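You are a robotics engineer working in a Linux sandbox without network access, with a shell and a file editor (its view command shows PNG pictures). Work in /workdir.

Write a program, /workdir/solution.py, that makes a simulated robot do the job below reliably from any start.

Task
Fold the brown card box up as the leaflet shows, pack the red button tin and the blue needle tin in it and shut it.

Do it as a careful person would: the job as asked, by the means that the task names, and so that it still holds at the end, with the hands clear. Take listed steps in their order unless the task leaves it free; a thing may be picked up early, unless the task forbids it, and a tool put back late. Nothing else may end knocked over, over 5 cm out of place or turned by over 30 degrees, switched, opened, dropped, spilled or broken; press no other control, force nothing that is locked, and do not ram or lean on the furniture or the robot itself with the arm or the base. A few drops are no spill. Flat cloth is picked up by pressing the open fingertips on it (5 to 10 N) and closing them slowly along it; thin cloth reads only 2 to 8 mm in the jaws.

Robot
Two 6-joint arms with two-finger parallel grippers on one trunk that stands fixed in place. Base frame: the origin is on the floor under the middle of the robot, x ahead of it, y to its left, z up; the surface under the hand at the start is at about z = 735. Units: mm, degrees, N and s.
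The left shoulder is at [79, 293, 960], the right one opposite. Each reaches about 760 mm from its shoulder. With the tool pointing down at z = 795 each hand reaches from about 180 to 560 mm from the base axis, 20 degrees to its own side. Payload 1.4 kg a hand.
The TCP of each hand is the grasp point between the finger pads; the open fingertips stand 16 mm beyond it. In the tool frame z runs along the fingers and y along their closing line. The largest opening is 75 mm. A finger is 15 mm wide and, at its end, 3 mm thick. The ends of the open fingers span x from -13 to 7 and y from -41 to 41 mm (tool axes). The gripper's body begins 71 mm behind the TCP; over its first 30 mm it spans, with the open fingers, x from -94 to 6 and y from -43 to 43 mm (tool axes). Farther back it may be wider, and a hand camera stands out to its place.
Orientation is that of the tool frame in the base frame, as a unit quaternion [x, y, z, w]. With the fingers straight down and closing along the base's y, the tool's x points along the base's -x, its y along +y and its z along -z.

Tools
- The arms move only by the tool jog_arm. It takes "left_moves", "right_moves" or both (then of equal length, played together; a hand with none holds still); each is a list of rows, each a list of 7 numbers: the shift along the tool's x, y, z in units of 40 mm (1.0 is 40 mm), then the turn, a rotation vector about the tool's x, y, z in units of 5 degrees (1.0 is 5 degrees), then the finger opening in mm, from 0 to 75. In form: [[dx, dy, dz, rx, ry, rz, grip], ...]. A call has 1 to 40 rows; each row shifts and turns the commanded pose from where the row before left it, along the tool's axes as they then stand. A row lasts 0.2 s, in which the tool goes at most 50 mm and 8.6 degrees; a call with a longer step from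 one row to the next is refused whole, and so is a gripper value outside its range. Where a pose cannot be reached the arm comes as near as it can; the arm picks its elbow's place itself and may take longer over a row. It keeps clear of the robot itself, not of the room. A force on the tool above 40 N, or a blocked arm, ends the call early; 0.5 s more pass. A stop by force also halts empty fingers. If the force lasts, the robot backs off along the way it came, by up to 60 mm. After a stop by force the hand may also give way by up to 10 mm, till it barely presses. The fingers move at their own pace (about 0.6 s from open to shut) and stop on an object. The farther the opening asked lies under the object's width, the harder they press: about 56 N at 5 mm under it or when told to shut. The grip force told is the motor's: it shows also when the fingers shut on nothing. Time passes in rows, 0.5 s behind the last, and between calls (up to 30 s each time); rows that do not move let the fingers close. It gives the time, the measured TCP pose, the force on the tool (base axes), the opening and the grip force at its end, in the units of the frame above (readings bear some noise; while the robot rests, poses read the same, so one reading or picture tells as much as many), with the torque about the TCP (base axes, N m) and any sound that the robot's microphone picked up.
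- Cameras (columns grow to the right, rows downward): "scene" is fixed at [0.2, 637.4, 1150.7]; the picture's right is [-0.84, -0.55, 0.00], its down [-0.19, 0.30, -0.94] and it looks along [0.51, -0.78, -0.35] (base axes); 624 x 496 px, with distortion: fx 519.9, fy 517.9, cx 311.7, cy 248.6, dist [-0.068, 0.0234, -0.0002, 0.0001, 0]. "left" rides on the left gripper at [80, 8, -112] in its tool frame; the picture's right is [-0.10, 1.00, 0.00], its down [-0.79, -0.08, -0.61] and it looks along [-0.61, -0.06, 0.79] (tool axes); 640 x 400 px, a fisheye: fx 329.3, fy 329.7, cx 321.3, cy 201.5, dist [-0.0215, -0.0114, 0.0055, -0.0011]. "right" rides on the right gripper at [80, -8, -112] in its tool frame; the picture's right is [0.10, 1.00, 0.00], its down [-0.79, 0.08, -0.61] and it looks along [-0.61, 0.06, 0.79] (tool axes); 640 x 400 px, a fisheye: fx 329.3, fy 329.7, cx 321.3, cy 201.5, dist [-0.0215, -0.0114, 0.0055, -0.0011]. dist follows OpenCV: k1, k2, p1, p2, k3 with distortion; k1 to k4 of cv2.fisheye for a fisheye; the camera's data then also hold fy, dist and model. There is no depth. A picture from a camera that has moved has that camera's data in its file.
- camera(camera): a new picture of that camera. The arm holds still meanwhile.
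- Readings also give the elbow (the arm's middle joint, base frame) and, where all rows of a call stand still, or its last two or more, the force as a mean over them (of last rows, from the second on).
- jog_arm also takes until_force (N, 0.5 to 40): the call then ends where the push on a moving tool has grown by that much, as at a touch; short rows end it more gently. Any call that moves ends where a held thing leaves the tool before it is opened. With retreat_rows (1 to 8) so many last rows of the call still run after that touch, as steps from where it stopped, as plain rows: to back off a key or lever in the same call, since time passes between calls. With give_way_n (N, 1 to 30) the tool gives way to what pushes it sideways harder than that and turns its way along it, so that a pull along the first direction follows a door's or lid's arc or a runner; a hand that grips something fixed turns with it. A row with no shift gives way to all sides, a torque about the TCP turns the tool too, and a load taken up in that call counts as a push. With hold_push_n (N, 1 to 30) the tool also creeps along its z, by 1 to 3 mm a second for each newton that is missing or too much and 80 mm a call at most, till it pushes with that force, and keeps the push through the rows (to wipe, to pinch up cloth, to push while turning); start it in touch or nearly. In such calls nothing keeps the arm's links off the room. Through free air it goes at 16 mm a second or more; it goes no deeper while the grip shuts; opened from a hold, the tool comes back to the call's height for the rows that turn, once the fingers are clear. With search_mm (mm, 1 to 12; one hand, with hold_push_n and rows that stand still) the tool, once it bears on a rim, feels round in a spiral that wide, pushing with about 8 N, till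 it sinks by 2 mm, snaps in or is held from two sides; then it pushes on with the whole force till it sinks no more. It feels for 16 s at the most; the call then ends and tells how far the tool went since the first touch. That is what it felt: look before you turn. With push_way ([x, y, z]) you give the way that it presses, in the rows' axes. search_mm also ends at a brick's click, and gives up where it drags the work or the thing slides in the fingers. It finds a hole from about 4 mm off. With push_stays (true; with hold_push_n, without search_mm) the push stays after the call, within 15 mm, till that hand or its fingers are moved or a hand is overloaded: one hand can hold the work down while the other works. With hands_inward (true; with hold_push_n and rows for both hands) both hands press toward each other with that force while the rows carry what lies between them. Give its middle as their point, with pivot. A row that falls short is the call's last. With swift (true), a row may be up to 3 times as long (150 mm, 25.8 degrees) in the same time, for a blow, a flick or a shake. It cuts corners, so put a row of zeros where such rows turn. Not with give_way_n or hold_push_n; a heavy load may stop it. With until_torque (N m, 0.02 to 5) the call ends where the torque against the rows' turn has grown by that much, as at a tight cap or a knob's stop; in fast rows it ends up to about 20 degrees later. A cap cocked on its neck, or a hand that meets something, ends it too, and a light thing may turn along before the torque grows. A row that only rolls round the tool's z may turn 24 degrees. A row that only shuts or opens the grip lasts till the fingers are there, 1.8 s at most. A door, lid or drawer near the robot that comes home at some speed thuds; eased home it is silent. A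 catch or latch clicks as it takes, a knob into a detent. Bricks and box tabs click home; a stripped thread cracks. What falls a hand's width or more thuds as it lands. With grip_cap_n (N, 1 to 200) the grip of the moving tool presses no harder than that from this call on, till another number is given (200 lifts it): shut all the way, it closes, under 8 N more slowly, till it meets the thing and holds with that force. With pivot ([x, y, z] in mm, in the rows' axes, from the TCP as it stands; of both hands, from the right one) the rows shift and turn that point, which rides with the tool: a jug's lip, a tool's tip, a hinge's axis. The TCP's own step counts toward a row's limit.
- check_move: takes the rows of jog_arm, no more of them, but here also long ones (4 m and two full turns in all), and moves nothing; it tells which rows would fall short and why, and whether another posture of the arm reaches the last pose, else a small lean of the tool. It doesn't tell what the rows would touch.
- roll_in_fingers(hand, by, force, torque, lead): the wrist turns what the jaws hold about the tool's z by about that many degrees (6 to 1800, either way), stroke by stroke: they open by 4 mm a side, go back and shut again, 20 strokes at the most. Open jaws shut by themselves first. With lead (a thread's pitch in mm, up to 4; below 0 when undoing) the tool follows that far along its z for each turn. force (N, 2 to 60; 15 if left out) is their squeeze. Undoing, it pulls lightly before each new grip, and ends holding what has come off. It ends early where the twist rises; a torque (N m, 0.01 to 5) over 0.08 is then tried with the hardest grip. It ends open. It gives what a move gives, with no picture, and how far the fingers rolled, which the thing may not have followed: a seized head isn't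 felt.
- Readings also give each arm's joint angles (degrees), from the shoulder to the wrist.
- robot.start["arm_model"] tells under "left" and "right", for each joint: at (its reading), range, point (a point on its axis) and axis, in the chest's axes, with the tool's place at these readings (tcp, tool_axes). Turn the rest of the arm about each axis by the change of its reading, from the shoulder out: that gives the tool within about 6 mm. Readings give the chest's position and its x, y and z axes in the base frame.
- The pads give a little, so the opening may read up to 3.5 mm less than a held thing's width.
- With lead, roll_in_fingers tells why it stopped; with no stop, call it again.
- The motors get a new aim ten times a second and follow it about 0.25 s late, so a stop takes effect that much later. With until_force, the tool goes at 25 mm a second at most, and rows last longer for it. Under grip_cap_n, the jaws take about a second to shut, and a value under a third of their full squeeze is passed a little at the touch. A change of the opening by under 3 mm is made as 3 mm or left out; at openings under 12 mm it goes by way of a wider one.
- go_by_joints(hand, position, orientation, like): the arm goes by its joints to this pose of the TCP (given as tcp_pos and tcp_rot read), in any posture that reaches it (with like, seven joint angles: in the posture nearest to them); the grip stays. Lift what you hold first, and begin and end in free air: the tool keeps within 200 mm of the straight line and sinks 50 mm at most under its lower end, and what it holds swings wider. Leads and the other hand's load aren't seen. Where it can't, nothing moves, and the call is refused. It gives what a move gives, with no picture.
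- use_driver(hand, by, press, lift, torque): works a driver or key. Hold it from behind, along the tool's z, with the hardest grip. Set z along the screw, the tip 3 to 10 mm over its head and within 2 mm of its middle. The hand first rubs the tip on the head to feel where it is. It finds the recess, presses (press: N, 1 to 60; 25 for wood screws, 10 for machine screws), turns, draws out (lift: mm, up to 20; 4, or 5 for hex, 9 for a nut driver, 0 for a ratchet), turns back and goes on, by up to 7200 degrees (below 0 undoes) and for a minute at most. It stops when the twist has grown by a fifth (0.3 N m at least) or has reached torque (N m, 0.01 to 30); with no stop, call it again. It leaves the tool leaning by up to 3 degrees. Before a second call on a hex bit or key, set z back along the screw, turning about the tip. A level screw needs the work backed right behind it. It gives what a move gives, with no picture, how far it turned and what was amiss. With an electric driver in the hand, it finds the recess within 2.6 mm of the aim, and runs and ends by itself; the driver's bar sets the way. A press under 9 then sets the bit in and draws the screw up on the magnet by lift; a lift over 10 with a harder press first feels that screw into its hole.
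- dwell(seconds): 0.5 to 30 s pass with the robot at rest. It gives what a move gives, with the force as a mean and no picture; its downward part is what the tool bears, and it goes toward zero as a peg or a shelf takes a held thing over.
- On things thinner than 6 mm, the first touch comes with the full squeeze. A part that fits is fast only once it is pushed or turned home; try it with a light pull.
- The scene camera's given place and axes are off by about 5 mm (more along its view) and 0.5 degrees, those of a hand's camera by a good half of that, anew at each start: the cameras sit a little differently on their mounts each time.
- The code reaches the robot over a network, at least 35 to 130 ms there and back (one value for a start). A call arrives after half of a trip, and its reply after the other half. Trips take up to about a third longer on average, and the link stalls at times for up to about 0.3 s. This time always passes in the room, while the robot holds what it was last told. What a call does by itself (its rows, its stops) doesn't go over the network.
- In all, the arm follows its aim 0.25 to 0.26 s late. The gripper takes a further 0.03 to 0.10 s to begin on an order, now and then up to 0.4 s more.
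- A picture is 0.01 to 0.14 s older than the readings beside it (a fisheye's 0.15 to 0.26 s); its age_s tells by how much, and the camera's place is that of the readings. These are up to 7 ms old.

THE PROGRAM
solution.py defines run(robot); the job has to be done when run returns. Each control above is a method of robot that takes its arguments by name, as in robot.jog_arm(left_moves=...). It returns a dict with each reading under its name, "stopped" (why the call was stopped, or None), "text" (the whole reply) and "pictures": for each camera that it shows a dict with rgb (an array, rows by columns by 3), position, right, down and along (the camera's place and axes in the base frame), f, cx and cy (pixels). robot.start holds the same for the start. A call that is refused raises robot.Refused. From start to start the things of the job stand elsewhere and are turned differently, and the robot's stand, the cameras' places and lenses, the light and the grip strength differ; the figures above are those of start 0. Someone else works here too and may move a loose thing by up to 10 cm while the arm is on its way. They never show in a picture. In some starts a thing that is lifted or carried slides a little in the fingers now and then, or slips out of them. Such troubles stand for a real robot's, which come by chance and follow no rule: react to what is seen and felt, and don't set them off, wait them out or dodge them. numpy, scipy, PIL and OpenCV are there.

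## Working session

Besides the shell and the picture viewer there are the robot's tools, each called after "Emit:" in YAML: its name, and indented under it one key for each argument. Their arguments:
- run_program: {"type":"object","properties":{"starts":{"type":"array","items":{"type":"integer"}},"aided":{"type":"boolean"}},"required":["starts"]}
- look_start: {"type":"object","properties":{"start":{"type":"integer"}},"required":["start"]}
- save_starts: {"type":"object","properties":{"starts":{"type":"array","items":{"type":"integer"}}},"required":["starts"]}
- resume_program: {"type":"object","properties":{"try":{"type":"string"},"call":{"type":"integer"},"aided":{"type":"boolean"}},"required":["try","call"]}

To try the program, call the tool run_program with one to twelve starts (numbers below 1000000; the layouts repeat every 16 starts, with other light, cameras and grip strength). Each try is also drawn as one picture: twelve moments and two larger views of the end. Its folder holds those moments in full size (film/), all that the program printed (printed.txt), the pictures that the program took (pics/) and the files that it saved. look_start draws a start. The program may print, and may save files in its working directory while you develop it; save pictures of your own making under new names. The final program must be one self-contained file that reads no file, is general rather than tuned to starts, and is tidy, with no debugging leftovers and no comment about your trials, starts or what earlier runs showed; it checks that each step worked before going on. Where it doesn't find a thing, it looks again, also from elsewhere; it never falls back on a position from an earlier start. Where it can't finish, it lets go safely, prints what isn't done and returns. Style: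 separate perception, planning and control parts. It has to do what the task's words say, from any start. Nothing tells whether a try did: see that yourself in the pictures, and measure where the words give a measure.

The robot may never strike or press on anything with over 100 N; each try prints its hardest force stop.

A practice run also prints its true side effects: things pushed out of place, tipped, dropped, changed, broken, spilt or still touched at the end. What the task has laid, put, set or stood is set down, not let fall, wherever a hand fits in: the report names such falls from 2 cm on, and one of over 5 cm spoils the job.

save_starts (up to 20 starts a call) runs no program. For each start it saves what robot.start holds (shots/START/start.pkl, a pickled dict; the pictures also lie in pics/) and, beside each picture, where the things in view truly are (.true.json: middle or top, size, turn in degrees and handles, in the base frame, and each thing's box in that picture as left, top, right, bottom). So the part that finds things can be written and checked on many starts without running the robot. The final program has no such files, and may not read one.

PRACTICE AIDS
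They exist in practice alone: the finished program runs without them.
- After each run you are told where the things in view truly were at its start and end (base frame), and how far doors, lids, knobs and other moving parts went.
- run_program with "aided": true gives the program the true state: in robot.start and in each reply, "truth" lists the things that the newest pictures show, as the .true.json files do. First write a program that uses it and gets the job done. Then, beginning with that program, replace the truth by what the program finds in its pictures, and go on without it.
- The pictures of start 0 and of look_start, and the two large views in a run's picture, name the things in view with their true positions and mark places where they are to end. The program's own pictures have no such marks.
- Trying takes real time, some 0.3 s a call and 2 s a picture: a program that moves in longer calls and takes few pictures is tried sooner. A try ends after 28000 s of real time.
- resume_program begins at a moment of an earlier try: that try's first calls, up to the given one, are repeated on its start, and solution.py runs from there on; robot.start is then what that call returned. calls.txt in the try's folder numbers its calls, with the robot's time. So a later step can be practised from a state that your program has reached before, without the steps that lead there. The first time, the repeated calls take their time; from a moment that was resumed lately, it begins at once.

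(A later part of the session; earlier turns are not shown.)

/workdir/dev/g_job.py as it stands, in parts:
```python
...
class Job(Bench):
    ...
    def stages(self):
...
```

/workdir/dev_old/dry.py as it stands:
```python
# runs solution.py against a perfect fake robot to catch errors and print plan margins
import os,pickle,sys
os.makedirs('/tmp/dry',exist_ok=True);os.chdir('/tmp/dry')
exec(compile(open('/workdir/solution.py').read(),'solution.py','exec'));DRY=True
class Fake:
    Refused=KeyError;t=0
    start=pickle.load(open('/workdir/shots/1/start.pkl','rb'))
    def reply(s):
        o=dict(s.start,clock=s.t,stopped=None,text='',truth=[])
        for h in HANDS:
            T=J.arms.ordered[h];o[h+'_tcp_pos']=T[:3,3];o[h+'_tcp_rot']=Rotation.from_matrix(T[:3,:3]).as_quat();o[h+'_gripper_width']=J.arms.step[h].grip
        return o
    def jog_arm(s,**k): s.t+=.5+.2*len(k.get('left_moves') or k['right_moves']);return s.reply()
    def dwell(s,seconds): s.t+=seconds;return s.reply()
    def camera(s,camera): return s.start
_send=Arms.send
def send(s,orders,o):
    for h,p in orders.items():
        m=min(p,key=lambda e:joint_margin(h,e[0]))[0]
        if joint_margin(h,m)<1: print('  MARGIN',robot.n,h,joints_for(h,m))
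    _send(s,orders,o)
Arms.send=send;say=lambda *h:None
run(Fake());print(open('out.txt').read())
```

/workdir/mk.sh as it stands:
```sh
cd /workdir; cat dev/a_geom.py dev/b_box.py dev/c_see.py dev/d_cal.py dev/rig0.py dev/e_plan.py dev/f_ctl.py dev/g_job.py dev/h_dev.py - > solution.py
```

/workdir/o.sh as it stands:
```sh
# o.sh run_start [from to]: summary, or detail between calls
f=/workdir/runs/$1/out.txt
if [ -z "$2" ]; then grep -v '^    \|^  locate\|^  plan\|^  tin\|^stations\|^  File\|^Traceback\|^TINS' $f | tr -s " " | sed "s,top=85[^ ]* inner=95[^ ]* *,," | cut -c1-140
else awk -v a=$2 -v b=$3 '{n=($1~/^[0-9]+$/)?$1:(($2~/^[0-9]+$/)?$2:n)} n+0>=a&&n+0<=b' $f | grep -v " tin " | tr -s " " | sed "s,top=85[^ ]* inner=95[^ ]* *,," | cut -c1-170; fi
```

```bash
cd /workdir && cat dev/f_ctl.py dev/z_run.py dev/h_dev.py dev/dry.py dev/off.py ed.py
```

```text
# ---------------------------------------------------------------------------
# Control
# ---------------------------------------------------------------------------

ROW_TIME = 0.2


class Trouble(Exception):
    """A step of the job did not go as planned."""


class LostHold(Trouble):
    """What the jaws held has left them, or has given way."""


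class Unfinished(Exception):
    """A step of the job cannot be done."""


class Arms:
    """Moves both hands along paths of steps in the base frame."""

    def __init__(self, robot):
        self.robot = robot
        self.reading = robot.start
        self.models = {hand: ArmModel(hand) for hand in HANDS}
        self.ordered = {hand: self.read(hand) for hand in HANDS}
        self.table_tints = {}
        self.clicks = 0
        self.sag = {hand: np.zeros(3) for hand in HANDS}
        self.step = {hand: Step(self.read(hand), 75) for hand in HANDS}

    def read(self, hand):
        axes = Rotation.from_quat(self.reading[hand + "_tcp_rot"]).as_matrix()
        return pose(self.reading[hand + "_tcp_pos"], axes)

    def tool(self, hand):
        return self.models[hand].true_pose(self.read(hand))

    def opening(self, hand):
        return self.reading[hand + "_gripper_width"]

    def force(self, hand):
        return vec(*self.reading[hand + "_force"])

    def order_for(self, hand, step):
        strain = joint_strain(hand, step.tool, apply(step.tool, step.point), step.force)
        return pose(self.sag[hand]) @ self.models[hand].read_pose(step.tool, strain)

    def learn_sag(self, hand):
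        """Notes how far a hand in free air has come to rest from where it was ordered."""
        self.sag[hand] += 0.4 * (np.clip(gap(self.read(hand), self.ordered[hand])[0], -12, 12) - self.sag[hand])

    def leeway(self, hand, step):
        """Degrees that a step leaves to the joints' limits."""
        return min(joint_margin(hand, self.order_for(hand, step)), joint_margin(hand, step.tool) + 2)

    def follow(self, paths, speed=150.0, **options):
        """Plays a list of steps for each hand, side by side."""
        orders = {hand: [(self.ordered[hand], self.step[hand].grip)] for hand in paths}
        for k in range(max(len(path) for path in paths.values())):
            legs = {}
            for hand, path in paths.items():
                step = self.step[hand] = path[min(k, len(path) - 1)]
                legs[hand] = (*orders[hand][-1], self.order_for(hand, step), step.grip)
            sizes = [np.linalg.norm(gap(a, b), axis=1) / (speed * ROW_TIME, 8) for a, _, b, _ in legs.values()]
            count = max(1, int(np.ceil(np.max(sizes))))
            for hand, (a, grip, b, new_grip) in legs.items():
                orders[hand] += [(blend(a, b, t), grip + t * (new_grip - grip)) for t in np.arange(1, count + 1) / count]
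        for first in range(1, len(orders[hand]), 40):
            self.send({hand: orders[hand][first:first + 40] for hand in paths}, options)

    def send(self, orders, options):
        moves = {}
        for hand, path in orders.items():
            rows = moves[hand + "_moves"] = []
            for target, grip in path:
                step = inverse(self.ordered[hand]) @ target
                rows.append([float(v) for v in (*step[:3, 3] / 40, *turn_of(step) / 5, np.clip(grip, 0, 75))])
                self.ordered[hand] = target
        self.note(self.robot.jog_arm(**moves, **options))
        why = self.reading["stopped"] or ("out of reach" in self.reading["text"] and "out of reach")
        if why:
            for hand in orders:
                self.ordered[hand], self.step[hand] = self.read(hand), Step(self.tool(hand), self.step[hand].grip)
            raise (LostHold if "left the tool" in why else Trouble)(f"a move fell short ({why})")

    def back_off(self, height):
        """Opens both hands a little, draws them back and up to a height, and makes sure of their orders."""
        for hand in HANDS:
            step = self.step[hand].but(grip=min(75, self.opening(hand) + 14))
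            back = step.but(-40 * step.tool[:3, 2] * (step.tip[2] < height))
            for path in ([step] * 3 + [back], [back.above(height)]):
                with suppress(Trouble):
                    self.follow({hand: path}, 70)
        for hand in HANDS:
            tool = self.read(hand)
            with suppress(self.robot.Refused):
                self.reading = self.robot.go_by_joints(hand=hand, position=tool[:3, 3].tolist(),
                                                       orientation=Rotation.from_matrix(tool[:3, :3]).as_quat().tolist())
                self.ordered[hand] = tool

    def note(self, reading):
        self.reading = reading
        self.clicks += sum(line.count("click") for line in reading["text"].splitlines() if line.startswith("heard"))

    def wait(self, seconds):
        self.note(self.robot.dwell(seconds=seconds))

    def view(self, camera):
        """A new picture, with the parts that the grippers hide marked."""
        view = View(self.robot.camera(camera=camera)["pictures"][camera])
        view.name = camera
        view.pose = view.read_pose
        if camera in HANDS:
            view.read_tool = self.read(camera)
            view.pose = self.tool(camera) @ self.models[camera].mount
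        solids = [apply(inverse(view.pose) @ self.tool(hand), solid)
                  for hand in HANDS for solid in hand_solids(self.opening(hand))]
        view.clear = clear_mask(view, solids)
        if camera not in self.table_tints:
            self.table_tints[camera] = table_tint(view)
        view.table_tint = self.table_tints[camera]
        return view


def survey(arms, shift):
    """Finds the flat blank and calibrates both arms on it. Returns its pose, those of the tins and a map of the table."""
    def go(targets):
        arms.follow({hand: by_joints(hand, arms.step[hand], step) + [step] * 2 for hand, step in targets.items()}, 220)

    go({hand: step.but(shift) for hand, step in PARKED.items()})
    views = [arms.view(camera) for camera in ("scene", *HANDS)]
    middle = table_pose(420, 0, TABLE_Z + CARD / 2, 0)
    box, _ = search_outline(views, "card", panel_solids({}), middle, 300, range(0, 360, 5), 6)
    sightings, tips = [], {}
    for hand in HANDS:
        for step in survey_steps(hand, pose(shift / 2) @ box):
            go({**PARKED, hand: step})
            views.append(arms.view(hand))
            sightings += sight_blank(views[-1], box)
        own = [view for view in views if view.name == hand]
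        tips[hand] = own[0], find_fingertips(hand, own)
        if sum(sighting[0] == hand for sighting in sightings) < max(2, len(own) - 2):
            raise Trouble("the blank is not where it seemed to be")
    models, box, misfit = calibrate(sightings, tips, box)
    if misfit > 1.8:
        raise Trouble("the views of the blank disagree")
    arms.models = models
    for view in views[1:]:
        view.pose = models[view.name].true_pose(view.read_tool) @ models[view.name].mount
    height = box[2, 3] - CARD / 2
    tins = find_tins(views, height)
    if len(tins) < len(TINS):
        raise Trouble("a tin is not to be seen")
    loose = [apply(box, solid) for solid in panel_solids({})] + [apply(tins[n], 1.3 * TINS[n].solid) for n in TINS]
    return box, tins, TableMap(views, height, loose)




def set_up(arms):
    """Surveys the table; if that fails, it is done again from other places."""
    for shift in LOOKOUT_SHIFTS:
        try:
            return Job(arms, *survey(arms, shift))
        except Trouble as trouble:
            print(f"finding the box and the tins: {trouble}")
            arms.back_off(TABLE_Z + 90)
    raise Unfinished("finding the box and the tins")


def run(robot):
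    arms = Arms(robot)
    try:
        for stage in set_up(arms).stages():
            stage()
    except (Unfinished, robot.Refused) as reason:
        print(f"The box is not packed and shut. Not done: {reason}, and all that comes after it.")
        with suppress(robot.Refused):
            arms.back_off(TABLE_Z + 90)
    else:
        print("The box is folded up, packed and shut.")
import pickle, time, os, sys, contextlib, traceback, copy
def ab(k): return ''.join(w[0] for w in k.split()) if ' ' in k else k
class Tap:
    """dev wrapper: counts calls, keeps truth"""
    def __init__(s,r): s.r=r; s.start=r.start; s.Refused=r.Refused; s.n=0; s.last=r.start; s.truth=r.start.get('truth'); s.folds={}; s.things={}; s.note()
    def note(s):
        if s.truth: s.folds.update(truth_state(s.truth)[1]); s.things.update({t['name']:t for t in s.truth})
    def __getattr__(s,name):
        def f(**kw):
            s.n+=1
            o=getattr(s.r,name)(**kw); s.truth=o.get('truth',s.truth); s.note()
            if name!='camera':
                s.last=o
                extra=[l[:150] for l in o['text'].split('\n') if l and not l.startswith(('clock','left_','right_','chest','left joints allow','right joints allow')) and 'stops so far' not in l]
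                if extra: print('!!',s.n,extra)
            return o
        return f
J=None;STATES={};LOG=[];STAGE=0
def save():
    STATES[robot.n]=copy.deepcopy(dict(stage=STAGE,job={k:v for k,v in vars(J).items() if k not in('arms','table','hold')},hold={h:vars(s) for h,s in J.hold.items()},
        arms={k:getattr(J.arms,k) for k in('ordered','sag','table_tints','clicks')},err={h:J.arms.models[h].errors for h in HANDS},step={h:vars(J.arms.step[h]) for h in HANDS}));STATES['table']=vars(J.table)
def restore(A,name):
    global STAGE
    d,n=name.split('/');S=pickle.load(open('/workdir/runs/'+d+'/states.pkl','rb'));st=S[int(n)];robot.n=int(n);STAGE=st['stage']
    vars(A).update(st['arms']);A.models={h:ArmModel(h,st['err'][h]) for h in HANDS};A.step={h:Step(**st['step'][h]) for h in HANDS}
    T=TableMap.__new__(TableMap);vars(T).update(S['table']);J=DevJob(A,st['job']['box'],st['job']['tins'],T);vars(J).update(st['job']);J.hold={h:Step(**s) for h,s in st['hold'].items()}
    return J
def say(*hands):
    A=J.arms;out=''
    for h in hands:
        s=A.step[h];I=inverse(J.frames[h]);p=apply(I@A.tool(h),s.point)
        out+=f"{h[0]} {p} e{p-apply(I,s.tip)} F{np.round(A.force(h)@J.box[:3,:3]).astype(int)} "+(f'w{A.opening(h)}/{A.reading[h+"_finger_force"]}N ' if abs(A.opening(h)-s.grip)>1 else '')
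    print('    ',robot.n,' '.join(out.split()),brief(robot.truth or []))
def log(kind,views,**k):
    LOG.append(dict(kind=kind,n=robot.n,stage=STAGE,views=[{a:(np.uint8(x) if a=='clear' else x) for a,x in vars(v).items() if a!='smooth'} for v in views],true=dict(robot.folds),things=dict(robot.things),**k))
def truly(): t=robot.things.get('brown card box');return '<%d %d y%d>'%(*t['centre'][:2],t['yaw']+90) if t else ''
_read_box=read_box
def read_box(views,box,folds,guesses):
    log('look',views,box=box,folds=dict(folds),guesses=[dict(g) for g in guesses]);t=time.process_time()
    B,F,q=_read_box(views,box,folds,guesses);T=robot.folds
    show=[k for k in F if k in guesses[0] or abs(F[k]-T.get(k,F[k]))>5 or abs(F[k]-folds[k])>5]
    print(f'LOOK {robot.n} t{robot.last["clock"]:.0f} [{B[0,3]:.0f} {B[1,3]:.0f} y{yaw_of(B):.0f}]{truly()} q{q:.2f}',*[f'{ab(k)}={F[k]:.0f}'+(f'/{T[k]:.0f}' if k in T else '') for k in show])
    if TRUTH: F.update({k:v*(abs(v)>1) for k,v in T.items()})
    return B,F,q
_fit_edges=fit_edges;FIT=[0]
def fit_edges(*a): FIT[0]=_fit_edges(*a);return FIT[0]
_find_tin=find_tin
def find_tin(views,name,near,reach):
    if len(views)<8: log('tin',views,name=name,near=near,reach=reach)
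    P,f=_find_tin(views,name,near,reach);t=robot.things.get({'red':'red button tin','blue':'blue needle tin'}[name])
    print(f'  tin {robot.n} {name} {P[:2,3]} y{yaw_of(P):.0f} fit {f:.2f}',t and (t['centre'],t['yaw'],t['tilt']) or '');return P,f
class DevJob(Job):
    split=99
    def move(s,paths,speed,**o):
        for k in range(0,max(map(len,paths.values())),s.split):
            Job.move(s,{h:p[k:k+s.split] for h,p in paths.items()},speed,**o);say(*[h for h in paths if h not in s.hold]);save()
    def plan_hold(s,hand,spots,busy,bends):
        h=Job.plan_hold(s,hand,spots,busy,bends)
        print(f'  plan {OTHER[hand][0]} ease {s.ease(OTHER[hand],busy):.0f} z{busy[0].tool[:3,2]}; hold {h.tip[:2]} ease {s.ease(hand,[h]):.0f} apart {room_between(s.balls(hand,[h]),s.balls(OTHER[hand],busy)):.0f} card {room_to_card(s.balls(hand,[h]),s.box,{**s.folds,**bends}):.0f} fing {min(finger_room(h,s.folds),finger_room(h,{**s.folds,**bends})):.0f} z{h.tool[:3,2]}');return h
    def approach(s,steps):
        if DRY: print('  descent',STAGE,{h:round(min(finger_room(t.but(z*EZ),s.folds) for z in range(0,200,4)),0) for h,t in steps.items()})
        Job.approach(s,steps)
    def locate(s,view):
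        if DRY: s.frames[view]=s.box;return
        log('locate',[view],box=s.box,folds=dict(s.folds),tool=s.arms.tool(view.name))
        try: Job.locate(s,view)
        finally: p,_,(S,)=FIT[0];print('  locate',robot.n,view.name[0],p[:4],f'{(S.sure>.4).sum()}/{len(S.sure)}')
    def look(s,*a):
        if DRY:
            s.overview(np.zeros(3),0);s.arms.clicks+=STAGE>5;print('LOOK',robot.n,round(robot.last['clock']),s.box[:2,3],round(yaw_of(s.box)));return []
        v=Job.look(s,*a);save();return v
    def look_for_tins(s):
        if DRY: return
        Job.look_for_tins(s);save();print('TINS',robot.n)
    def haul(s,name,hand,t):
        f=s.arms.follow
        def g(p,*a,**k): print('  haul',*[x.tip.round() for x in p[hand][1:-1:2]]);return f(p,*a,**k)
        s.arms.follow=g
        try: Job.haul(s,name,hand,t)
        finally: del s.arms.follow
    def carry_tin(s,name,goal,*a):
        print('  carry',name,apply(s.box,goal[:3,3]));Job.carry_tin(s,name,goal,*a)
        if DRY: s.tins[name]=s.box@goal
def stages(last=99):
    global STAGE
    print('stations',J.lid_hand,[(k,v[:2,3],round(yaw_of(v))) for k,v in J.stations.items()])
    for STAGE,f in list(enumerate(J.stages()))[STAGE:last+1]: f()
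    print('DONE')
def main(): stages()
def run(r):
    global J,robot
    t=time.time()
    with open('out.txt','w') as fh, contextlib.redirect_stdout(fh):
        try:
            robot=Tap(r); A=Arms(robot)
            J=restore(A,RESUME) if RESUME else DevJob(A,*survey(A,np.zeros(3)));save()
            main()
        except Exception: print(traceback.format_exc(-3))
        print('real %.0f cpu %.0f'%(time.time()-t,time.process_time()))
    pickle.dump(LOG,open('log.pkl','wb'));pickle.dump(STATES,open('states.pkl','wb'))
RESUME=None;DRY=False;TRUTH=False
# runs solution.py against a perfect fake robot to catch errors and print plan margins: dry.py start
import os,pickle,sys
os.makedirs('/tmp/dry',exist_ok=True);os.chdir('/tmp/dry')
exec(compile(open('/workdir/solution.py').read(),'solution.py','exec'));DRY=True
S=int(sys.argv[1])
class Fake:
    Refused=KeyError;t=0
    start=pickle.load(open(f'/workdir/shots/{S}/start.pkl','rb'))
    def reply(s):
        o=dict(s.start,clock=s.t,stopped=None,text='heard: click' if STAGE==6 else '',truth=[])
        for h in HANDS:
            T=J.arms.ordered[h];o[h+'_tcp_pos']=T[:3,3];o[h+'_tcp_rot']=Rotation.from_matrix(T[:3,:3]).as_quat();o[h+'_gripper_width']=W[0]
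        return o
    def jog_arm(s,**k): s.t+=.5+.2*len(k.get('left_moves') or k['right_moves']);return s.reply()
    def dwell(s,seconds): s.t+=seconds;return s.reply()
_send=Arms.send;W=[0]
def send(s,orders,o):
    for h,p in orders.items():
        m=min(p,key=lambda e:joint_margin(h,e[0]))[0]
        if joint_margin(h,m)<1: print('  MARGIN',robot.n,h,joints_for(h,m))
    P={h:[arm_balls(h,Step(*e)) for e in orders.get(h) or [(s.ordered[h],s.step[h].grip)]*len(p)] for h in HANDS}
    r=min(map(room_between,*P.values()));f=min(room_to_furniture(b,J.table) for h in HANDS for b in P[h])
    if min(r,f)<8: print('  CLOSE',robot.n,round(r),round(f))
    _send(s,orders,o)
def find_tin(v,name,*a): W[0]=TINS[name].width;return J.tins[name],1
def survey(A,_):
    B,L=pickle.load(open(f'/workdir/runs/044_start{S}/views.pkl','rb'));V=[]
    for d in L: v=View.__new__(View);vars(v).update(d);v.smooth=cv2.blur(v.rgb,(3,3));V.append(v)
    z=B[2,3]-1.5;T={n:_find_tin(V,n,(420,0,z),480)[0] for n in TINS};A.step=dict(PARKED);A.ordered={h:PARKED[h].tool for h in HANDS}
    return B,T,TableMap(V,z,[apply(B,q) for q in panel_solids({})]+[apply(T[n],1.3*TINS[n].solid) for n in T])
Arms.send=send;Arms.view=lambda s,c:c;say=lambda *h:None
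run(Fake());print(''.join(l for l in open('out.txt') if 'click' not in l))
exec(open('/workdir/dev/all.py').read())
import pickle
np.set_printoptions(precision=1,suppress=True,linewidth=170)
def job(name):
    d,n=name.split('/');S=pickle.load(open('/workdir/runs/'+d+'/states.pkl','rb'));st=S[int(n)]
    A=Arms.__new__(Arms);vars(A).update(st['arms']);A.models={h:ArmModel(h,st['err'][h]) for h in HANDS};A.step={h:Step(**st['step'][h]) for h in HANDS}
    T=TableMap.__new__(TableMap);vars(T).update(S['table']);J=Job.__new__(Job);vars(J).update(st['job']);J.arms=A;J.table=T;J.hold={}
    return J
def logs(d):
    L=pickle.load(open(f'/workdir/runs/{d}/log.pkl','rb'))
    for e in L:
        V=[]
        for x in e['views']: v=View.__new__(View);vars(v).update(x);v.smooth=cv2.blur(v.rgb,(3,3));v.clear=np.float32(v.clear);V.append(v)
        e['views']=V
    return L
def sub(f,a,b):
    f=dict(a='a_geom',b='b_box',c='c_see',d='d_cal',e='e_plan',f='f_ctl',g='g_job',h='h_dev').get(f,f);f=f'/workdir/dev/{f}.py'
    s=open(f).read();assert s.count(a)==1,(f,a,s.count(a));open(f,'w').write(s.replace(a,b))
def between(f,a,z,b):
    f=dict(a='a_geom',b='b_box',c='c_see',d='d_cal',e='e_plan',f='f_ctl',g='g_job',h='h_dev').get(f,f);f=f'/workdir/dev/{f}.py'
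    s=open(f).read();assert s.count(a)==1,(f,a,s.count(a));i=s.index(a);j=s.index(z,i+1) if z else len(s);open(f,'w').write(s[:i]+b+s[j:])
```

```bash
cd /workdir && sed -i "s/o\[h+'_gripper_width'\]=W\[0\]/o[h+'_gripper_width']=8 if STAGE==6 else W[0]/" dev/dry.py && sh mk.sh </dev/null && (python3 dev/dry.py 2 > /tmp/d2.txt 2>&1 & python3 dev/dry.py 10 > /tmp/d10.txt 2>&1; wait); cut -c1-170 /tmp/d2.txt | grep -v '^LOOK\|haul' | tail -70
```

```text
stations right [('first ears', array([380.,   0.]), 30), ('last ears', array([380.,   0.]), -30), ('front', array([430.,   0.]), -55), ('wings', array([350.,   0.]), 0), 
  carry blue [ 290.  -260.   732.4]
  plan l ease 67 z[ 0.3 -0.2 -1. ]; hold [  0. -25.] ease 46 apart 38 card 52 fing 54 z[ 0.3  0.5 -0.8]
  descent 0 {'left': inf, 'right': inf}
  plan r ease 67 z[ 0.3  0.2 -1. ]; hold [ 0. 25.] ease 21 apart 23 card 2 fing 7 z[ 0.6 -0.1 -0.8]
  descent 1 {'right': np.float64(123.0), 'left': np.float64(17.0)}
  descent 2 {'left': np.float64(28.0)}
  plan r ease 29 z[ 0.1  0.6 -0.8]; hold [45. 30.] ease 38 apart 37 card 19 fing 17 z[ 0.1 -0.4 -0.9]
  descent 2 {'right': np.float64(23.0), 'left': np.float64(24.0)}
  plan l ease 31 z[ 0.3 -0.5 -0.8]; hold [-10. -25.] ease 20 apart 39 card 8 fing 11 z[ 0.6 -0.1 -0.8]
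  descent 3 {'left': np.float64(25.0), 'right': np.float64(16.0)}
  descent 4 {'left': np.float64(28.0)}
  plan l ease 29 z[ 0.1 -0.6 -0.8]; hold [ 45. -30.] ease 38 apart 37 card 19 fing 17 z[ 0.1  0.4 -0.9]
  descent 4 {'left': np.float64(23.0), 'right': np.float64(24.0)}
  plan r ease 31 z[ 0.3  0.5 -0.8]; hold [-10.  25.] ease 21 apart 32 card 9 fing 18 z[ 0.3 -0.5 -0.8]
  descent 5 {'right': np.float64(25.0), 'left': np.float64(22.0)}
  descent 6 {'left': np.float64(28.0)}
  plan l ease 71 z[ 0.2  0.3 -1. ]; hold [44.  0.] ease 40 apart 42 card 19 fing 16 z[-0.1  0.4 -0.9]
  descent 6 {'left': np.float64(28.0), 'right': np.float64(24.0)}
  plan l ease 55 z[ 0.5  0.3 -0.8]; hold [38.  0.] ease 20 apart 35 card 5 fing 10 z[-0.5  0.5 -0.7]
  descent 6 {'left': np.float64(114.0), 'right': np.float64(14.0)}
  descent 7 {'left': np.float64(19.0)}
  descent 8 {'left': np.float64(28.0)}
  plan l ease 47 z[ 0.2 -0.5 -0.8]; hold [-10. -25.] ease 18 apart 22 card 6 fing 5 z[ 0.6 -0.1 -0.8]
  descent 8 {'left': np.float64(19.0), 'right': np.float64(10.0)}
  plan r ease 47 z[ 0.2  0.5 -0.8]; hold [-10.  25.] ease 18 apart 20 card -2 fing 7 z[ 0.5 -0.2 -0.8]
  descent 9 {'right': np.float64(19.0), 'left': np.float64(17.0)}
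  CLOSE 187 113 5
  CLOSE 188 45 5
  CLOSE 190 46 5
  plan l ease 45 z[ 0.3 -0.2 -1. ]; hold [190. -40.] ease 58 apart 40 card 47 fing 71 z[ 0.3  0.3 -0.9]
  descent 10 {'left': np.float64(109.0), 'right': np.float64(80.0)}
  plan r ease 45 z[ 0.3  0.2 -1. ]; hold [190.  25.] ease 17 apart 27 card -4 fing 5 z[ 0.7 -0.1 -0.7]
  descent 11 {'right': np.float64(104.0), 'left': np.float64(15.0)}
  descent 12 {'left': np.float64(28.0)}
  plan r ease 67 z[-0.2  0.3 -1. ]; hold [140.   0.] ease 24 apart 49 card 12 fing 14 z[ 0.4  0.1 -0.9]
  descent 12 {'right': np.float64(51.0), 'left': np.float64(21.0)}
  plan r ease 62 z[-0.4  0.  -0.9]; hold [20.  0.] ease 19 apart 25 card 7 fing 22 z[ 0.7 -0.2 -0.7]
  descent 13 {'right': np.float64(26.0), 'left': np.float64(32.0)}
  CLOSE 278 5 29
  plan r ease 32 z[-0.6  0.3 -0.8]; hold [-20.   0.] ease 30 apart 42 card 5 fing 8 z[ 0.6 -0.1 -0.8]
  descent 13 {'right': np.float64(38.0), 'left': np.float64(18.0)}
  carry blue [373.1  49.1 735.4]
  carry red [430.6  72.4 735.4]
  descent 16 {'right': np.float64(24.0), 'left': np.float64(16.0)}
  descent 16 {'left': np.float64(19.0)}
DONE
real 50 cpu 40
, 'left': np.float64(16.0)}
  descent 16 {'left': np.float64(19.0)}
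DONE
real 47 cpu 39
```

```bash
cd /workdir && sh o.sh 056_start26 | sed -n 1,40p; sh mk.sh <<'E'
RESUME='056_start26/275'
def main(): stages(7)
E
```

```text
 carry blue [ 380. -310. 732.3]
 haul [ 417. -221. 766.] [ 410. -245. 766.] [ 402. -268. 766.] [ 392. -290. 766.] [ 380. -310. 766.]
LOOK 40 t66 [422 3 y-26]<426 3 y-26> q0.98
 carry red [465. 305. 732.3]
 haul [414. 221. 766.] [428. 240. 766.] [442. 260. 766.] [454. 282. 766.] [466. 305. 766.]
LOOK 62 t96 [422 3 y-26]<426 3 y-26> q0.98
LOOK 97 t148 [423 3 y-26]<427 4 y-26> q0.84 ls=94/93 lfe=-35/-35 lbe=-35/-35
LOOK 126 t207 [424 2 y-26]<428 3 y-26> q0.80 rs=94/95 rfe=-42/-42 rbe=-41/-42
LOOK 138 t237 [386 -0 y30]<390 2 y30> q0.78
LOOK 152 t266 [386 -1 y30]<390 2 y30> q0.79 rfe=79/78
LOOK 166 t300 [387 1 y30]<392 3 y30> q0.69 lbe=75/75
LOOK 178 t324 [383 2 y-29]<387 3 y-29> q0.78 ls=91/90
LOOK 192 t352 [382 2 y-29]<387 3 y-29> q0.78 lfe=80/78
LOOK 206 t388 [383 1 y-29]<387 3 y-29> q0.73 rbe=76/75
LOOK 218 t411 [435 3 y-54]<437 4 y-54> q0.72
LOOK 233 t435 [433 4 y-55]<438 4 y-55> q0.79 front=8/9 top=0/-2
LOOK 275 t521 [439 9 y-60]<443 10 y-60> q0.71 front=18/8 top=22/41 inner=0/0 lbe=73/65 rs=92/91 rbe=72/67
!! 290 ['stopped in row 2 (right hand): the force on the tool passed its limit at 40 N (the readings are from after the stop); the commanded
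locking the front wall: a move fell short (stopped in row 2 (right hand): the force on the tool passed its limit at 40 N (the readings are f
LOOK 301 t593 [448 7 y-65]<452 6 y-65> q0.76 front=15/10 top=34/40 inner=0/2
!! 316 ['stopped in row 2 (right hand): the force on the tool passed its limit at 40 N (the readings are from after the stop); the commanded
locking the front wall: a move fell short (stopped in row 2 (right hand): the force on the tool passed its limit at 40 N (the readings are f
LOOK 327 t666 [460 2 y-72]<464 2 y-72> q0.75 front=12/10 top=39/41 inner=0/2
LOOK 339 t717 [430 -4 y-56]<433 -2 y-56> q0.65
LOOK 381 t800 [442 2 y-62]<447 2 y-62> q0.72 front=12/11 top=39/41 inner=0/2
LOOK 423 t910 [457 4 y-69]<460 4 y-69> q0.70 front=10/9 top=40/40 inner=0/2
LOOK 435 t962 [434 2 y-56]<437 4 y-56> q0.67
LOOK 477 t1045 [447 9 y-62]<450 8 y-62> q0.72 front=11/10 top=40/40 inner=0/2 lfe=85/84
<run_path>.Unfinished: locking the front wall

real 1698 cpu 267
```

Emit:
resume_program:
  try: "056_start26"
  call: 275
  aided: true

```text
start 26: the program ran to its end; ended at 921 s after 171 calls; force stops 1, the hardest at 46 N; side effects: none; picture: runs/057_start26/film.png
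truly, at the start (base frame, mm): brown card box middle [426.0, 3.0, 736.0], turned -116.0 degrees; red button tin middle [418.0, 221.0, 744.0], turned -57.0 degrees; brown card box inside top [428.0, 2.0, 738.0], turned -116.0 degrees; blue needle tin middle [421.0, -219.0, 744.0], turned -66.0 degrees; brown card box right front ear middle [290.0, -44.0, 736.0], turned to -0.0 degrees (shut 90.0, open 0.0); brown card box right side middle [382.0, -88.0, 736.0], turned to -0.0 degrees (shut 90.0, open 0.0); brown card box front wall middle [335.0, 47.0, 736.0], turned to -0.0 degrees (shut 90.0, open 0.0); brown card box right back ear middle [473.0, -131.0, 736.0], turned to 0.0 degrees (shut 90.0, open 0.0); brown card box inner wall middle [285.0, 71.0, 736.0], turned to 0.0 degrees (shut 90.0, open 0.0); brown card box left front ear middle [377.0, 139.0, 736.0], turned to -0.0 degrees (shut 90.0, open 0.0); brown card box wall top middle [310.0, 59.0, 736.0], turned to -0.0 degrees (shut 90.0, open 0.0); brown card box back wall middle [517.0, -41.0, 736.0], turned to -0.0 degrees (shut 90.0, open 0.0); brown card box left side middle [470.0, 94.0, 736.0], turned to -0.0 degrees (shut 90.0, open 0.0); brown card box right lid wing middle [568.0, -165.0, 736.0], turned to 0.0 degrees (shut 90.0, open 0.0); brown card box left back ear middle [561.0, 51.0, 736.0], turned to 0.0 degrees (shut 90.0, open 0.0); brown card box lid middle [604.0, -82.0, 736.0], turned to 0.0 degrees (shut 90.0, open 0.0)
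truly, at the end (base frame, mm): brown card box middle [441.0, -4.0, 737.0], turned -147.0 degrees; red button tin middle [471.0, 304.0, 744.0], turned -67.0 degrees; brown card box inside top [442.0, -5.0, 738.0], turned -147.0 degrees; blue needle tin middle [383.0, -307.0, 744.0], turned -67.0 degrees; brown card box wall top middle [401.0, 58.0, 786.0], turned to 89.6 degrees (shut 90.0, open 0.0); brown card box front wall middle [399.0, 61.0, 761.0], turned to 89.4 degrees (shut 90.0, open 0.0); brown card box right back ear middle [444.0, -102.0, 761.0], turned to 67.3 degrees (shut 90.0, open 0.0); brown card box inner wall middle [403.0, 55.0, 761.0], turned to 89.5 degrees (shut 90.0, open 0.0); brown card box right side middle [377.0, -45.0, 761.0], turned to 90.6 degrees (shut 90.0, open 0.0); brown card box right lid wing middle [474.0, -221.0, 737.0], turned to 0.2 degrees (shut 90.0, open 0.0); brown card box back wall middle [496.0, -89.0, 737.0], turned to -0.0 degrees (shut 90.0, open 0.0); brown card box left side middle [505.0, 38.0, 761.0], turned to 90.3 degrees (shut 90.0, open 0.0); brown card box left back ear middle [530.0, -47.0, 761.0], turned to 64.9 degrees (shut 90.0, open 0.0); brown card box lid middle [549.0, -169.0, 736.0], turned to 0.0 degrees (shut 90.0, open 0.0); brown card box lid flap middle [598.0, -245.0, 737.0], turned to 0.0 degrees (shut 90.0, open 0.0); brown card box left lid wing middle [626.0, -122.0, 737.0], turned to 0.0 degrees (shut 90.0, open 0.0)
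truly, parts that move: brown card box right front ear turns from 90 (shut) to 0 (open) degrees: -0 at the start, -75.2 to 134.7 on the way, 89.6 at the end; brown card box right side turns from 90 (shut) to 0 (open) degrees: -0 at the start, -0 to 159.8 on the way, 90.6 at the end; brown card box front wall turns from 90 (shut) to 0 (open) degrees: -0 at the start, -0 to 90.8 on the way, 89.4 at the end; brown card box right back ear turns from 90 (shut) to 0 (open) degrees: 0 at the start, -75.1 to 129.8 on the way, 67.3 at the end; brown card box inner wall turns from 90 (shut) to 0 (open) degrees: 0 at the start, -4.1 to 109.8 on the way, 89.5 at the end; brown card box left front ear turns from 90 (shut) to 0 (open) degrees: -0 at the start, -67.4 to 134.1 on the way, 89.6 at the end; brown card box wall top turns from 90 (shut) to 0 (open) degrees: -0 at the start, -3.4 to 132.6 on the way, 89.6 at the end; brown card box back wall turns from 90 (shut) to 0 (open) degrees: -0 at the start, -0.4 to 2.9 on the way, -0 at the end
```

```bash
cd /workdir && sh o.sh 057_start26 275 450 | cut -c1-150
```

```text
 locate 279 l [ 1.9 -0.1 -3.9 -0.7] 79/136
 locate 280 r [ 0.3 -1.9 -1.4 0.7] 128/276
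 281 r [44.7 -3.8 -1.8] e[ 0.7 -3.8 -1.8] F[ 0 -1 15] <443 10 736 y-60 t0> front=8 lbe=65 lfe=78 ls=89 rbe=67 rfe=79 rs=91 top=41
 282 l [-76.5 40.5 43.6] e[0.5 0.5 1.6] F[-8 -1 3] <444 9 736 y-61 t0> front=91 inner=2 lfe=94 ls=83 rfe=94 rs=84
 284 l [-145.6 41.4 25.3] e[-0.6 1.4 -0.1] F[ 3 2 -3] front=50 lfe=82 rfe=83
LOOK 289 t548 [441 8 y-60]<444 9 y-61> q0.69 front=55/50 top=35/40 ls=82/83 lfe=81/82 rs=86/85 rfe=77/83
 plan l ease 23 z[ 0.5 0.3 -0.8]; hold [38. 0.] ease 22 apart 34 card 10 fing 11 z[-0.4 0.4 -0.8]
 locate 293 l [-3. -1.2 -1.9 -0.1] 68/100
 locate 294 r [ 2.4 -4.2 0. -0.2] 132/287
 295 r [39.9 -2.2 -3.2] e[ 1.9 -2.2 -3.2] F[-1 -2 15] 
 296 l [-71.8 42.7 84.5] e[6. 2.7 4.1] F[-3 -3 0] front=68 lfe=86 rfe=86 top=48
 297 l [-74. 36.9 17.6] e[-29.5 -3.1 -3.7] F[-2 0 2] front=43 lfe=78 rfe=79
 298 l [-75.8 39.2 22.6] e[-4.3 -0.8 12.6] F[-1 -1 26] w8.1/4.1N front=86 inner=-4 lfe=88 ls=70 rfe=89 rs=82 top=15
 299 l [-74. 39.1 22.6] e[-2.5 -0.9 12.6] F[-5 -3 26] w5.2/60.1N front=90 inner=9 lfe=90 top=-1
 300 l [-73.8 38.9 22.6] e[-2.3 -1.1 12.6] F[-5 -3 26] w5.2/59.8N 
 301 l [-73.9 37. 21. ] e[-1.2 -3. 11. ] F[-9 -3 27] w6.8/59.6N inner=13 rfe=91
 302 l [-74.4 35.9 20.2] e[-0.9 -4.1 10.2] F[-8 -2 28] w8.8/60.4N lfe=91 top=3
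 303 l [-75.2 35.6 19.4] e[-0.9 -4.4 9.4] F[-8 1 28] w10.9/60.3N inner=11 top=6
 304 l [-84.7 37.6 20.3] e[-10.4 -2.4 10.3] F[-1 0 17] front=72 inner=5 lfe=83 ls=73 rfe=86 top=33
 305 l [-89.4 37.7 15. ] e[-16.5 -2.3 5. ] F[-1 0 16] w27.8/12.0N front=55 lfe=77 rfe=82 top=39
 306 l [-73. 40.3 26.7] e[-1.5 0.3 -0.3] F[ 0 -1 -1] w7.3/29.8N <444 10 736 y-60 t0> front=89 inner=-2 lfe=89 ls=67 rfe=89 top=4
 307 l [-73.1 40.2 26.7] e[-1.6 0.2 -0.3] F[ 0 -2 -1] w7.3/28.9N 
 308 l [-72.8 38.8 26.5] e[-1.3 -1.2 -0.5] F[-4 -1 2] w5.2/60.3N inner=1 top=-1
 309 l [-72. 38.7 29.1] e[ 0.7 -1.3 2.1] F[-10 -2 8] w6.0/60.3N <445 10 738 y-60 t1> front=91
 310 l [-72. 38.7 28.9] e[ 1.5 -1.3 1.9] F[-7 1 13] w7.5/59.6N <446 9 738 y-61 t1> inner=3 top=1
 311 l [-71.7 38.1 28.5] e[ 2.6 -1.9 1.5] F[-10 0 13] w9.6/59.8N lfe=91 top=4
 312 l [-77.8 40.2 28. ] e[-3.5 0.2 1. ] F[1 1 0] <446 8 736 y-61 t0> front=78 lfe=86 ls=73 rfe=87 top=20
 313 l [-78.9 40.9 25.6] e[-6.1 0.9 -1.4] F[ 3 2 -1] front=68 lfe=82 rfe=85 top=23
 314 l [-71.5 40.5 25.9] e[-0. 0.5 -1.1] F[2 1 0] w10.7/22.0N <446 9 736 y-60 t0> front=83 inner=-1 lfe=87 rfe=88 top=10
 315 l [-70.9 40.6 26.1] e[ 0.6 0.6 -0.9] F[ 3 -1 1] w8.6/45.3N front=90 lfe=89 top=0
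 316 l [-72.1 39.4 26.6] e[-0.6 -0.6 -0.4] F[-3 -2 0] w5.2/59.8N rfe=90
 317 l [-71.5 38.7 28.7] e[ 1.2 -1.3 1.7] F[-10 -2 7] w5.7/59.7N <446 9 738 y-60 t1> inner=1
 318 l [-71.2 38.3 28.9] e[ 2.3 -1.7 1.9] F[-9 -1 10] w7.3/60.0N <447 9 738 y-60 t1> inner=4
 319 l [-71.8 38.4 27. ] e[ 2.5 -1.6 0. ] F[-10 -1 12] w9.6/60.1N top=5
 320 l [-77.8 39.3 26. ] e[-3.5 -0.7 -1. ] F[ 3 2 -2] <447 8 736 y-60 t0> front=79 lfe=86 rfe=87 top=20
 321 l [-78.7 40.1 25.2] e[-5.8 0.1 -1.8] F[ 3 2 -1] front=68 lfe=83 ls=75 rfe=85 top=22
 322 l [-71.3 39.9 26.1] e[ 0.2 -0.1 -0.9] F[ 0 -3 0] w8.8/24.9N <446 9 736 y-60 t0> front=90 inner=-2 lfe=89 rfe=90 top=0
 323 l [-71.3 39.9 26.1] e[ 0.2 -0.1 -0.9] F[ 1 -3 0] w8.8/24.4N 
 324 l [-72.6 38. 26.6] e[-1.1 -2. -0.4] F[-5 -3 0] w6.0/8.4N inner=-0 top=3
 325 l [-73.2 36.9 26.2] e[-0.5 -3.1 -0.8] F[-2 -1 3] w7.3/15.9N 
 326 l [-73.6 36.3 25.8] e[-0.1 -3.7 -1.2] F[-6 0 7] w8.6/24.5N inner=2 top=5
 327 l [-72.3 36.5 26.2] e[ 2. -3.5 -0.8] F[-12 -1 11] w9.9/60.0N <447 9 737 y-60 t0> inner=3
 328 l [-76.7 38.6 26. ] e[-2.4 -1.4 -1. ] F[-5 -2 0] <447 9 736 y-60 t0> front=80 lfe=86 rfe=88 top=19
 329 l [-78.1 39.9 23.9] e[-5.3 -0.1 -3.1] F[ 4 2 -1] front=69 lfe=83 rfe=86 top=22
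 330 l [-69.4 40.4 26.5] e[ 2.1 0.4 -0.5] F[ 3 -1 1] w10.4/28.3N front=90 inner=-3 lfe=90 rfe=90 top=-3
 331 l [-70.5 40.5 26.7] e[ 1. 0.5 -0.3] F[5 2 3] w9.6/54.8N <447 10 737 y-59 t0>
 332 l [-72.6 38.7 26.6] e[-1.1 -1.3 -0.4] F[-3 -1 2] w5.2/59.9N <447 10 736 y-59 t0> inner=-0 top=-1
 333 l [-70.8 38.8 28.5] e[ 1.9 -1.2 1.5] F[-6 1 6] w6.0/60.1N <448 10 738 y-60 t1> inner=1
 334 l [-71. 38.9 28.2] e[ 2.5 -1.1 1.2] F[-9 -1 10] w7.3/59.6N <449 9 738 y-60 t1> inner=4 top=2
 335 l [-70.9 38.2 27.8] e[ 3.4 -1.8 0.8] F[-11 1 13] w9.4/60.6N top=5
 336 l [-77.5 39.2 25.4] e[-3.2 -0.8 -1.6] F[3 3 0] <449 8 736 y-60 t0> front=78 lfe=86 rfe=87 top=20
 337 l [-78.2 40.3 24.6] e[-5.3 0.3 -2.4] F[ 4 1 -1] front=68 lfe=83 rfe=85 top=22
 338 l [-76.4 40.5 66.8] e[-4.1 0.5 -3.2] F[-2 -2 -2] 
LOOK 343 t652 [453 -4 y-61]<457 -4 y-61> q0.76 front=55/52 top=0/22 inner=23/2
 plan l ease 33 z[ 0.5 0.3 -0.8]; hold [44. 0.] ease 23 apart 41 card 10 fing 11 z[-0.4 0.4 -0.8]
 locate 347 l [-2.6 0.8 -2.5 -0.5] 60/103
 locate 348 r [ 3.5 -1.3 -1.9 1. ] 140/287
 349 r [45.4 -1.5 -1.7] e[ 1.4 -1.5 -1.7] F[ 0 2 17] <457 -4 736 y-61 t0> front=52 lfe=78 rfe=81
 350 l [-71.8 41.7 85.2] e[5.9 1.7 4.8] F[-5 -3 1] front=78 lfe=86 rfe=87 top=30
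 351 l [-51.5 40.8 36.8] e[-7. 0.8 15.5] F[-1 -3 30] inner=20 lfe=89 ls=90 rfe=89 rs=90 top=89
!! 352 ['stopped in row 4 (left hand): the force on the tool passed its limit at 46 N (the readings are from after the stop); the commanded pose is no
locking the front wall: a move fell short (stopped in row 4 (left hand): the force on the tool passed its limit at 46 N (the readings are from after t
LOOK 363 t712 [462 -15 y-63]<465 -15 y-62> q0.74 front=53/52 top=39/47 inner=23/11 ls=91/90 lfe=86/87 rs=88/90 rfe=76/87 rbe=73/67
 locate 367 r [-2.7 -0.4 -1.9 0.6] 110/218
 368 r [ -0.4 -74.9 26.6] e[-0.4 2.4 0.6] F[ 0 -1 1] w2.6/16.3N <467 -14 737 y-63 t0> front=52 inner=11 lfe=87 rfe=87 top=47
 369 r [-17.2 -96.1 27.3] e[ 0.7 1.7 -0.7] F[0 4 0] w2.6/15.9N <437 -2 737 y-56 t0>
 370 r [-17.3 -97.2 26.3] e[0.7 0.6 0.3] F[1 2 0] 
LOOK 375 t758 [433 -4 y-56]<437 -2 y-56> q0.72 top=42/47 inner=24/11 rfe=74/87
 plan l ease 26 z[ 0.5 0.3 -0.8]; hold [38. 0.] ease 20 apart 35 card 9 fing 12 z[-0.5 0.5 -0.7]
 locate 379 l [-0.4 3.8 -4.5 -0.4] 86/129
 locate 380 r [ 2.2 0.7 -1.5 1.2] 99/153
 381 r [39.2 -5.7 -2.9] e[ 1.2 -5.7 -2.9] F[ 0 -1 18] <437 -2 736 y-56 t0>
 382 l [-71.3 42.7 86.1] e[6.4 2.7 5.7] F[-3 -1 0] front=65 top=51
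 383 l [-74.9 38.3 19.9] e[-30.4 -1.7 -1.3] F[-6 -2 5] front=-0 inner=21 lfe=78 rfe=78 top=108
 384 l [-92.9 39.6 18. ] e[-21.4 -0.4 8. ] F[ 0 0 17] w30.9/21.8N inner=6 lfe=80 ls=92 rfe=81 top=133
locking the front wall: the front wall has not rolled over
LOOK 395 t796 [433 -2 y-56]<438 -2 y-56> q0.73 front=29/24 top=55/73 inner=31/11 rfe=73/81
 plan l ease 45 z[ 0.6 0.3 -0.8]; hold [44. 0.] ease 41 apart 74 card 24 fing 21 z[-0.1 0.4 -0.9]
 locate 399 l [-7.7 -5.4 -3.3 0.8] 38/46
 locate 400 r [ 0. -1.4 -0.9 0.2] 146/272
 401 r [44.8 -3.2 -2.1] e[ 0.8 -3.2 -2.1] F[-1 2 18] <438 -2 736 y-56 t0> front=24 inner=11 lfe=85 top=73
 402 l [-69.2 42.8 50.7] e[7.8 2.8 8.6] F[-5 -1 3] front=87 lfe=89 ls=88 rfe=94 rs=86 top=72
 404 l [-146. 39. 24.4] e[-1.1 -1. -1.1] F[ 2 1 -2] front=36 lfe=84 rfe=80
LOOK 409 t844 [434 -3 y-56]<438 -2 y-56> q0.72 front=38/36 top=57/71 inner=32/11 rfe=73/80
 plan l ease 48 z[ 0.6 0.3 -0.8]; hold [44. 0.] ease 27 apart 52 card 6 fing 15 z[-0.1 0.4 -0.9]
 locate 413 l [ 0.4 0.2 -0.9 0. ] 70/114
 locate 414 r [ 1.1 -0.7 -1.3 0.2] 162/268
 415 r [46.1 -5.4 -1.7] e[ 2.1 -5.4 -1.7] F[-1 -2 16] <439 -3 736 y-56 t0>
 416 l [-73.4 40.9 41.8] e[3.7 0.9 1.8] F[-10 -3 5] front=91 lfe=94 rfe=98 top=68
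 417 l [-73.4 41.2 26.6] e[4.3 1.2 4.6] F[-8 -1 7] <440 -4 736 y-57 t0> inner=30 lfe=91 ls=90 rfe=92 rs=90 top=98
 418 l [-66.5 42.7 15.5] e[5. 2.7 5.5] F[ 1 0 15] w20.5/23.0N inner=62 rfe=90 top=97
 419 l [-66.8 42.5 15.5] e[4.7 2.5 5.5] F[-2 -1 14] w19.2/52.3N inner=68 top=92
 420 l [-70.9 41. 15.3] e[0.6 1. 5.3] F[-5 -1 12] w8.6/32.8N inner=110 top=70
 421 l [-70.9 41.4 15.4] e[0.6 1.4 5.4] F[-3 0 10] w8.6/33.0N 
 422 l [-71.6 41.1 14.6] e[1.1 1.1 4.6] F[-8 -2 13] w9.9/60.2N inner=102 top=79
!! 423 ['heard: click, click']
 423 l [-72. 40.9 14.1] e[1.5 0.9 4.1] F[-11 -1 16] w11.7/60.3N inner=95 top=85
 424 l [-74.1 39.9 11.1] e[-0.6 -0.1 1.1] F[-4 -1 1] inner=94
 425 l [-74.3 40.3 8.3] e[-1.4 0.3 -1.7] F[ 4 1 -2] 
 426 l [-74.3 40.2 67.2] e[-2. 0.2 -2.8] F[ 1 -1 -2] w28.9/0.1N 
LOOK 431 t884 [437 -2 y-57]<441 -4 y-57> q0.83 front=90/89 lfe=90/90 rfe=90/90
 locate 435 l [-0.2 -1. -1.1 -0.1] 68/120
 436 l [-68.7 -1.2 48.5] e[ 0.8 -1.2 -2. ] F[-2 2 21] <441 -4 737 y-57 t0> inner=90 top=89
 437 l [-68.6 -1.2 48.1] e[ 0.9 -1.2 -2.4] F[-3 0 22] 
 438 l [-68.9 -1.6 47.6] e[ 0.6 -1.6 -2.9] F[-1 3 27] 
 439 l [-68.2 -1.5 47.4] e[ 1.3 -1.5 -3.1] F[-3 2 26] 
 441 l [-70.4 0. 55.8] e[-0.9 0. -2.7] F[ 6 2 -1] 
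LOOK 446 t921 [437 -3 y-57]<441 -4 y-57> q0.79 inner=95/90
DONE
```

```bash
cd /workdir; sh mk.sh <<'E'
RESUME='056_start29/579'
E
```

```text
(no output)
```

Emit:
resume_program:
  try: "056_start29"
  call: 579
  aided: true

```text
start 29: the program ran to its end; ended at 1215 s after 35 calls; force stops 1, the hardest at 45 N; side effects: none; picture: runs/058_start29/film.png
truly, at the start (base frame, mm): brown card box middle [445.0, 45.0, 736.0], turned -96.0 degrees; red button tin middle [393.0, 287.0, 744.0], turned -103.0 degrees; brown card box inside top [447.0, 45.0, 738.0], turned -96.0 degrees; blue needle tin middle [432.0, -208.0, 744.0], turned -80.0 degrees; brown card box left front ear middle [354.0, 157.0, 736.0], turned to -0.0 degrees (shut 90.0, open 0.0); brown card box inner wall middle [289.0, 63.0, 736.0], turned to 0.0 degrees (shut 90.0, open 0.0); brown card box wall top middle [317.0, 60.0, 736.0], turned to -0.0 degrees (shut 90.0, open 0.0); brown card box front wall middle [344.0, 57.0, 736.0], turned to -0.0 degrees (shut 90.0, open 0.0); brown card box left side middle [456.0, 146.0, 736.0], turned to -0.0 degrees (shut 90.0, open 0.0); brown card box right front ear middle [332.0, -44.0, 736.0], turned to -0.0 degrees (shut 90.0, open 0.0); brown card box right side middle [434.0, -55.0, 736.0], turned to -0.0 degrees (shut 90.0, open 0.0); brown card box left back ear middle [556.0, 134.0, 736.0], turned to 0.0 degrees (shut 90.0, open 0.0); brown card box back wall middle [546.0, 34.0, 736.0], turned to -0.0 degrees (shut 90.0, open 0.0); brown card box right back ear middle [534.0, -66.0, 736.0], turned to 0.0 degrees (shut 90.0, open 0.0); brown card box left lid wing middle [654.0, 113.0, 736.0], turned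 to 0.0 degrees (shut 90.0, open 0.0); brown card box lid middle [641.0, 23.0, 736.0], turned to 0.0 degrees (shut 90.0, open 0.0)
truly, at the end (base frame, mm): brown card box middle [415.0, 41.0, 736.0], turned -158.0 degrees; brown card box wall top middle [388.0, 109.0, 786.0], turned to 88.3 degrees (shut 90.0, open 0.0); brown card box lid flap middle [391.0, 101.0, 765.0], turned to 87.0 degrees (shut 90.0, open 0.0); brown card box front wall middle [387.0, 112.0, 761.0], turned to 89.4 degrees (shut 90.0, open 0.0); brown card box inner wall middle [389.0, 106.0, 762.0], turned to 90.9 degrees (shut 90.0, open 0.0); brown card box lid middle [418.0, 34.0, 785.0], turned to 92.6 degrees (shut 90.0, open 0.0); brown card box right back ear middle [397.0, -46.0, 761.0], turned to 89.4 degrees (shut 90.0, open 0.0); brown card box right lid wing middle [349.0, 10.0, 767.0], turned to 88.9 degrees (shut 90.0, open 0.0); brown card box right side middle [344.0, 12.0, 761.0], turned to 89.6 degrees (shut 90.0, open 0.0); brown card box back wall middle [444.0, -31.0, 761.0], turned to 87.4 degrees (shut 90.0, open 0.0); brown card box left lid wing middle [482.0, 63.0, 767.0], turned to 96.3 degrees (shut 90.0, open 0.0); brown card box left side middle [486.0, 69.0, 761.0], turned to 90.3 degrees (shut 90.0, open 0.0)
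truly, parts that move: brown card box left front ear turns from 90 (shut) to 0 (open) degrees: -0 at the start, -72.3 to 131.5 on the way, 89.6 at the end; brown card box inner wall turns from 90 (shut) to 0 (open) degrees: 0 at the start, -1.3 to 102 on the way, 90.9 at the end; brown card box wall top turns from 90 (shut) to 0 (open) degrees: -0 at the start, -0.8 to 97.4 on the way, 88.3 at the end; brown card box front wall turns from 90 (shut) to 0 (open) degrees: -0 at the start, -0 to 90.5 on the way, 89.4 at the end; brown card box left side turns from 90 (shut) to 0 (open) degrees: -0 at the start, -0 to 158.9 on the way, 90.3 at the end; brown card box right front ear turns from 90 (shut) to 0 (open) degrees: -0 at the start, -74.1 to 131.5 on the way, 89.6 at the end; brown card box right side turns from 90 (shut) to 0 (open) degrees: -0 at the start, -0 to 159.5 on the way, 89.6 at the end; brown card box left back ear turns from 90 (shut) to 0 (open) degrees: 0 at the start, -72.2 to 164.4 on the way, 89.4 at the end
```

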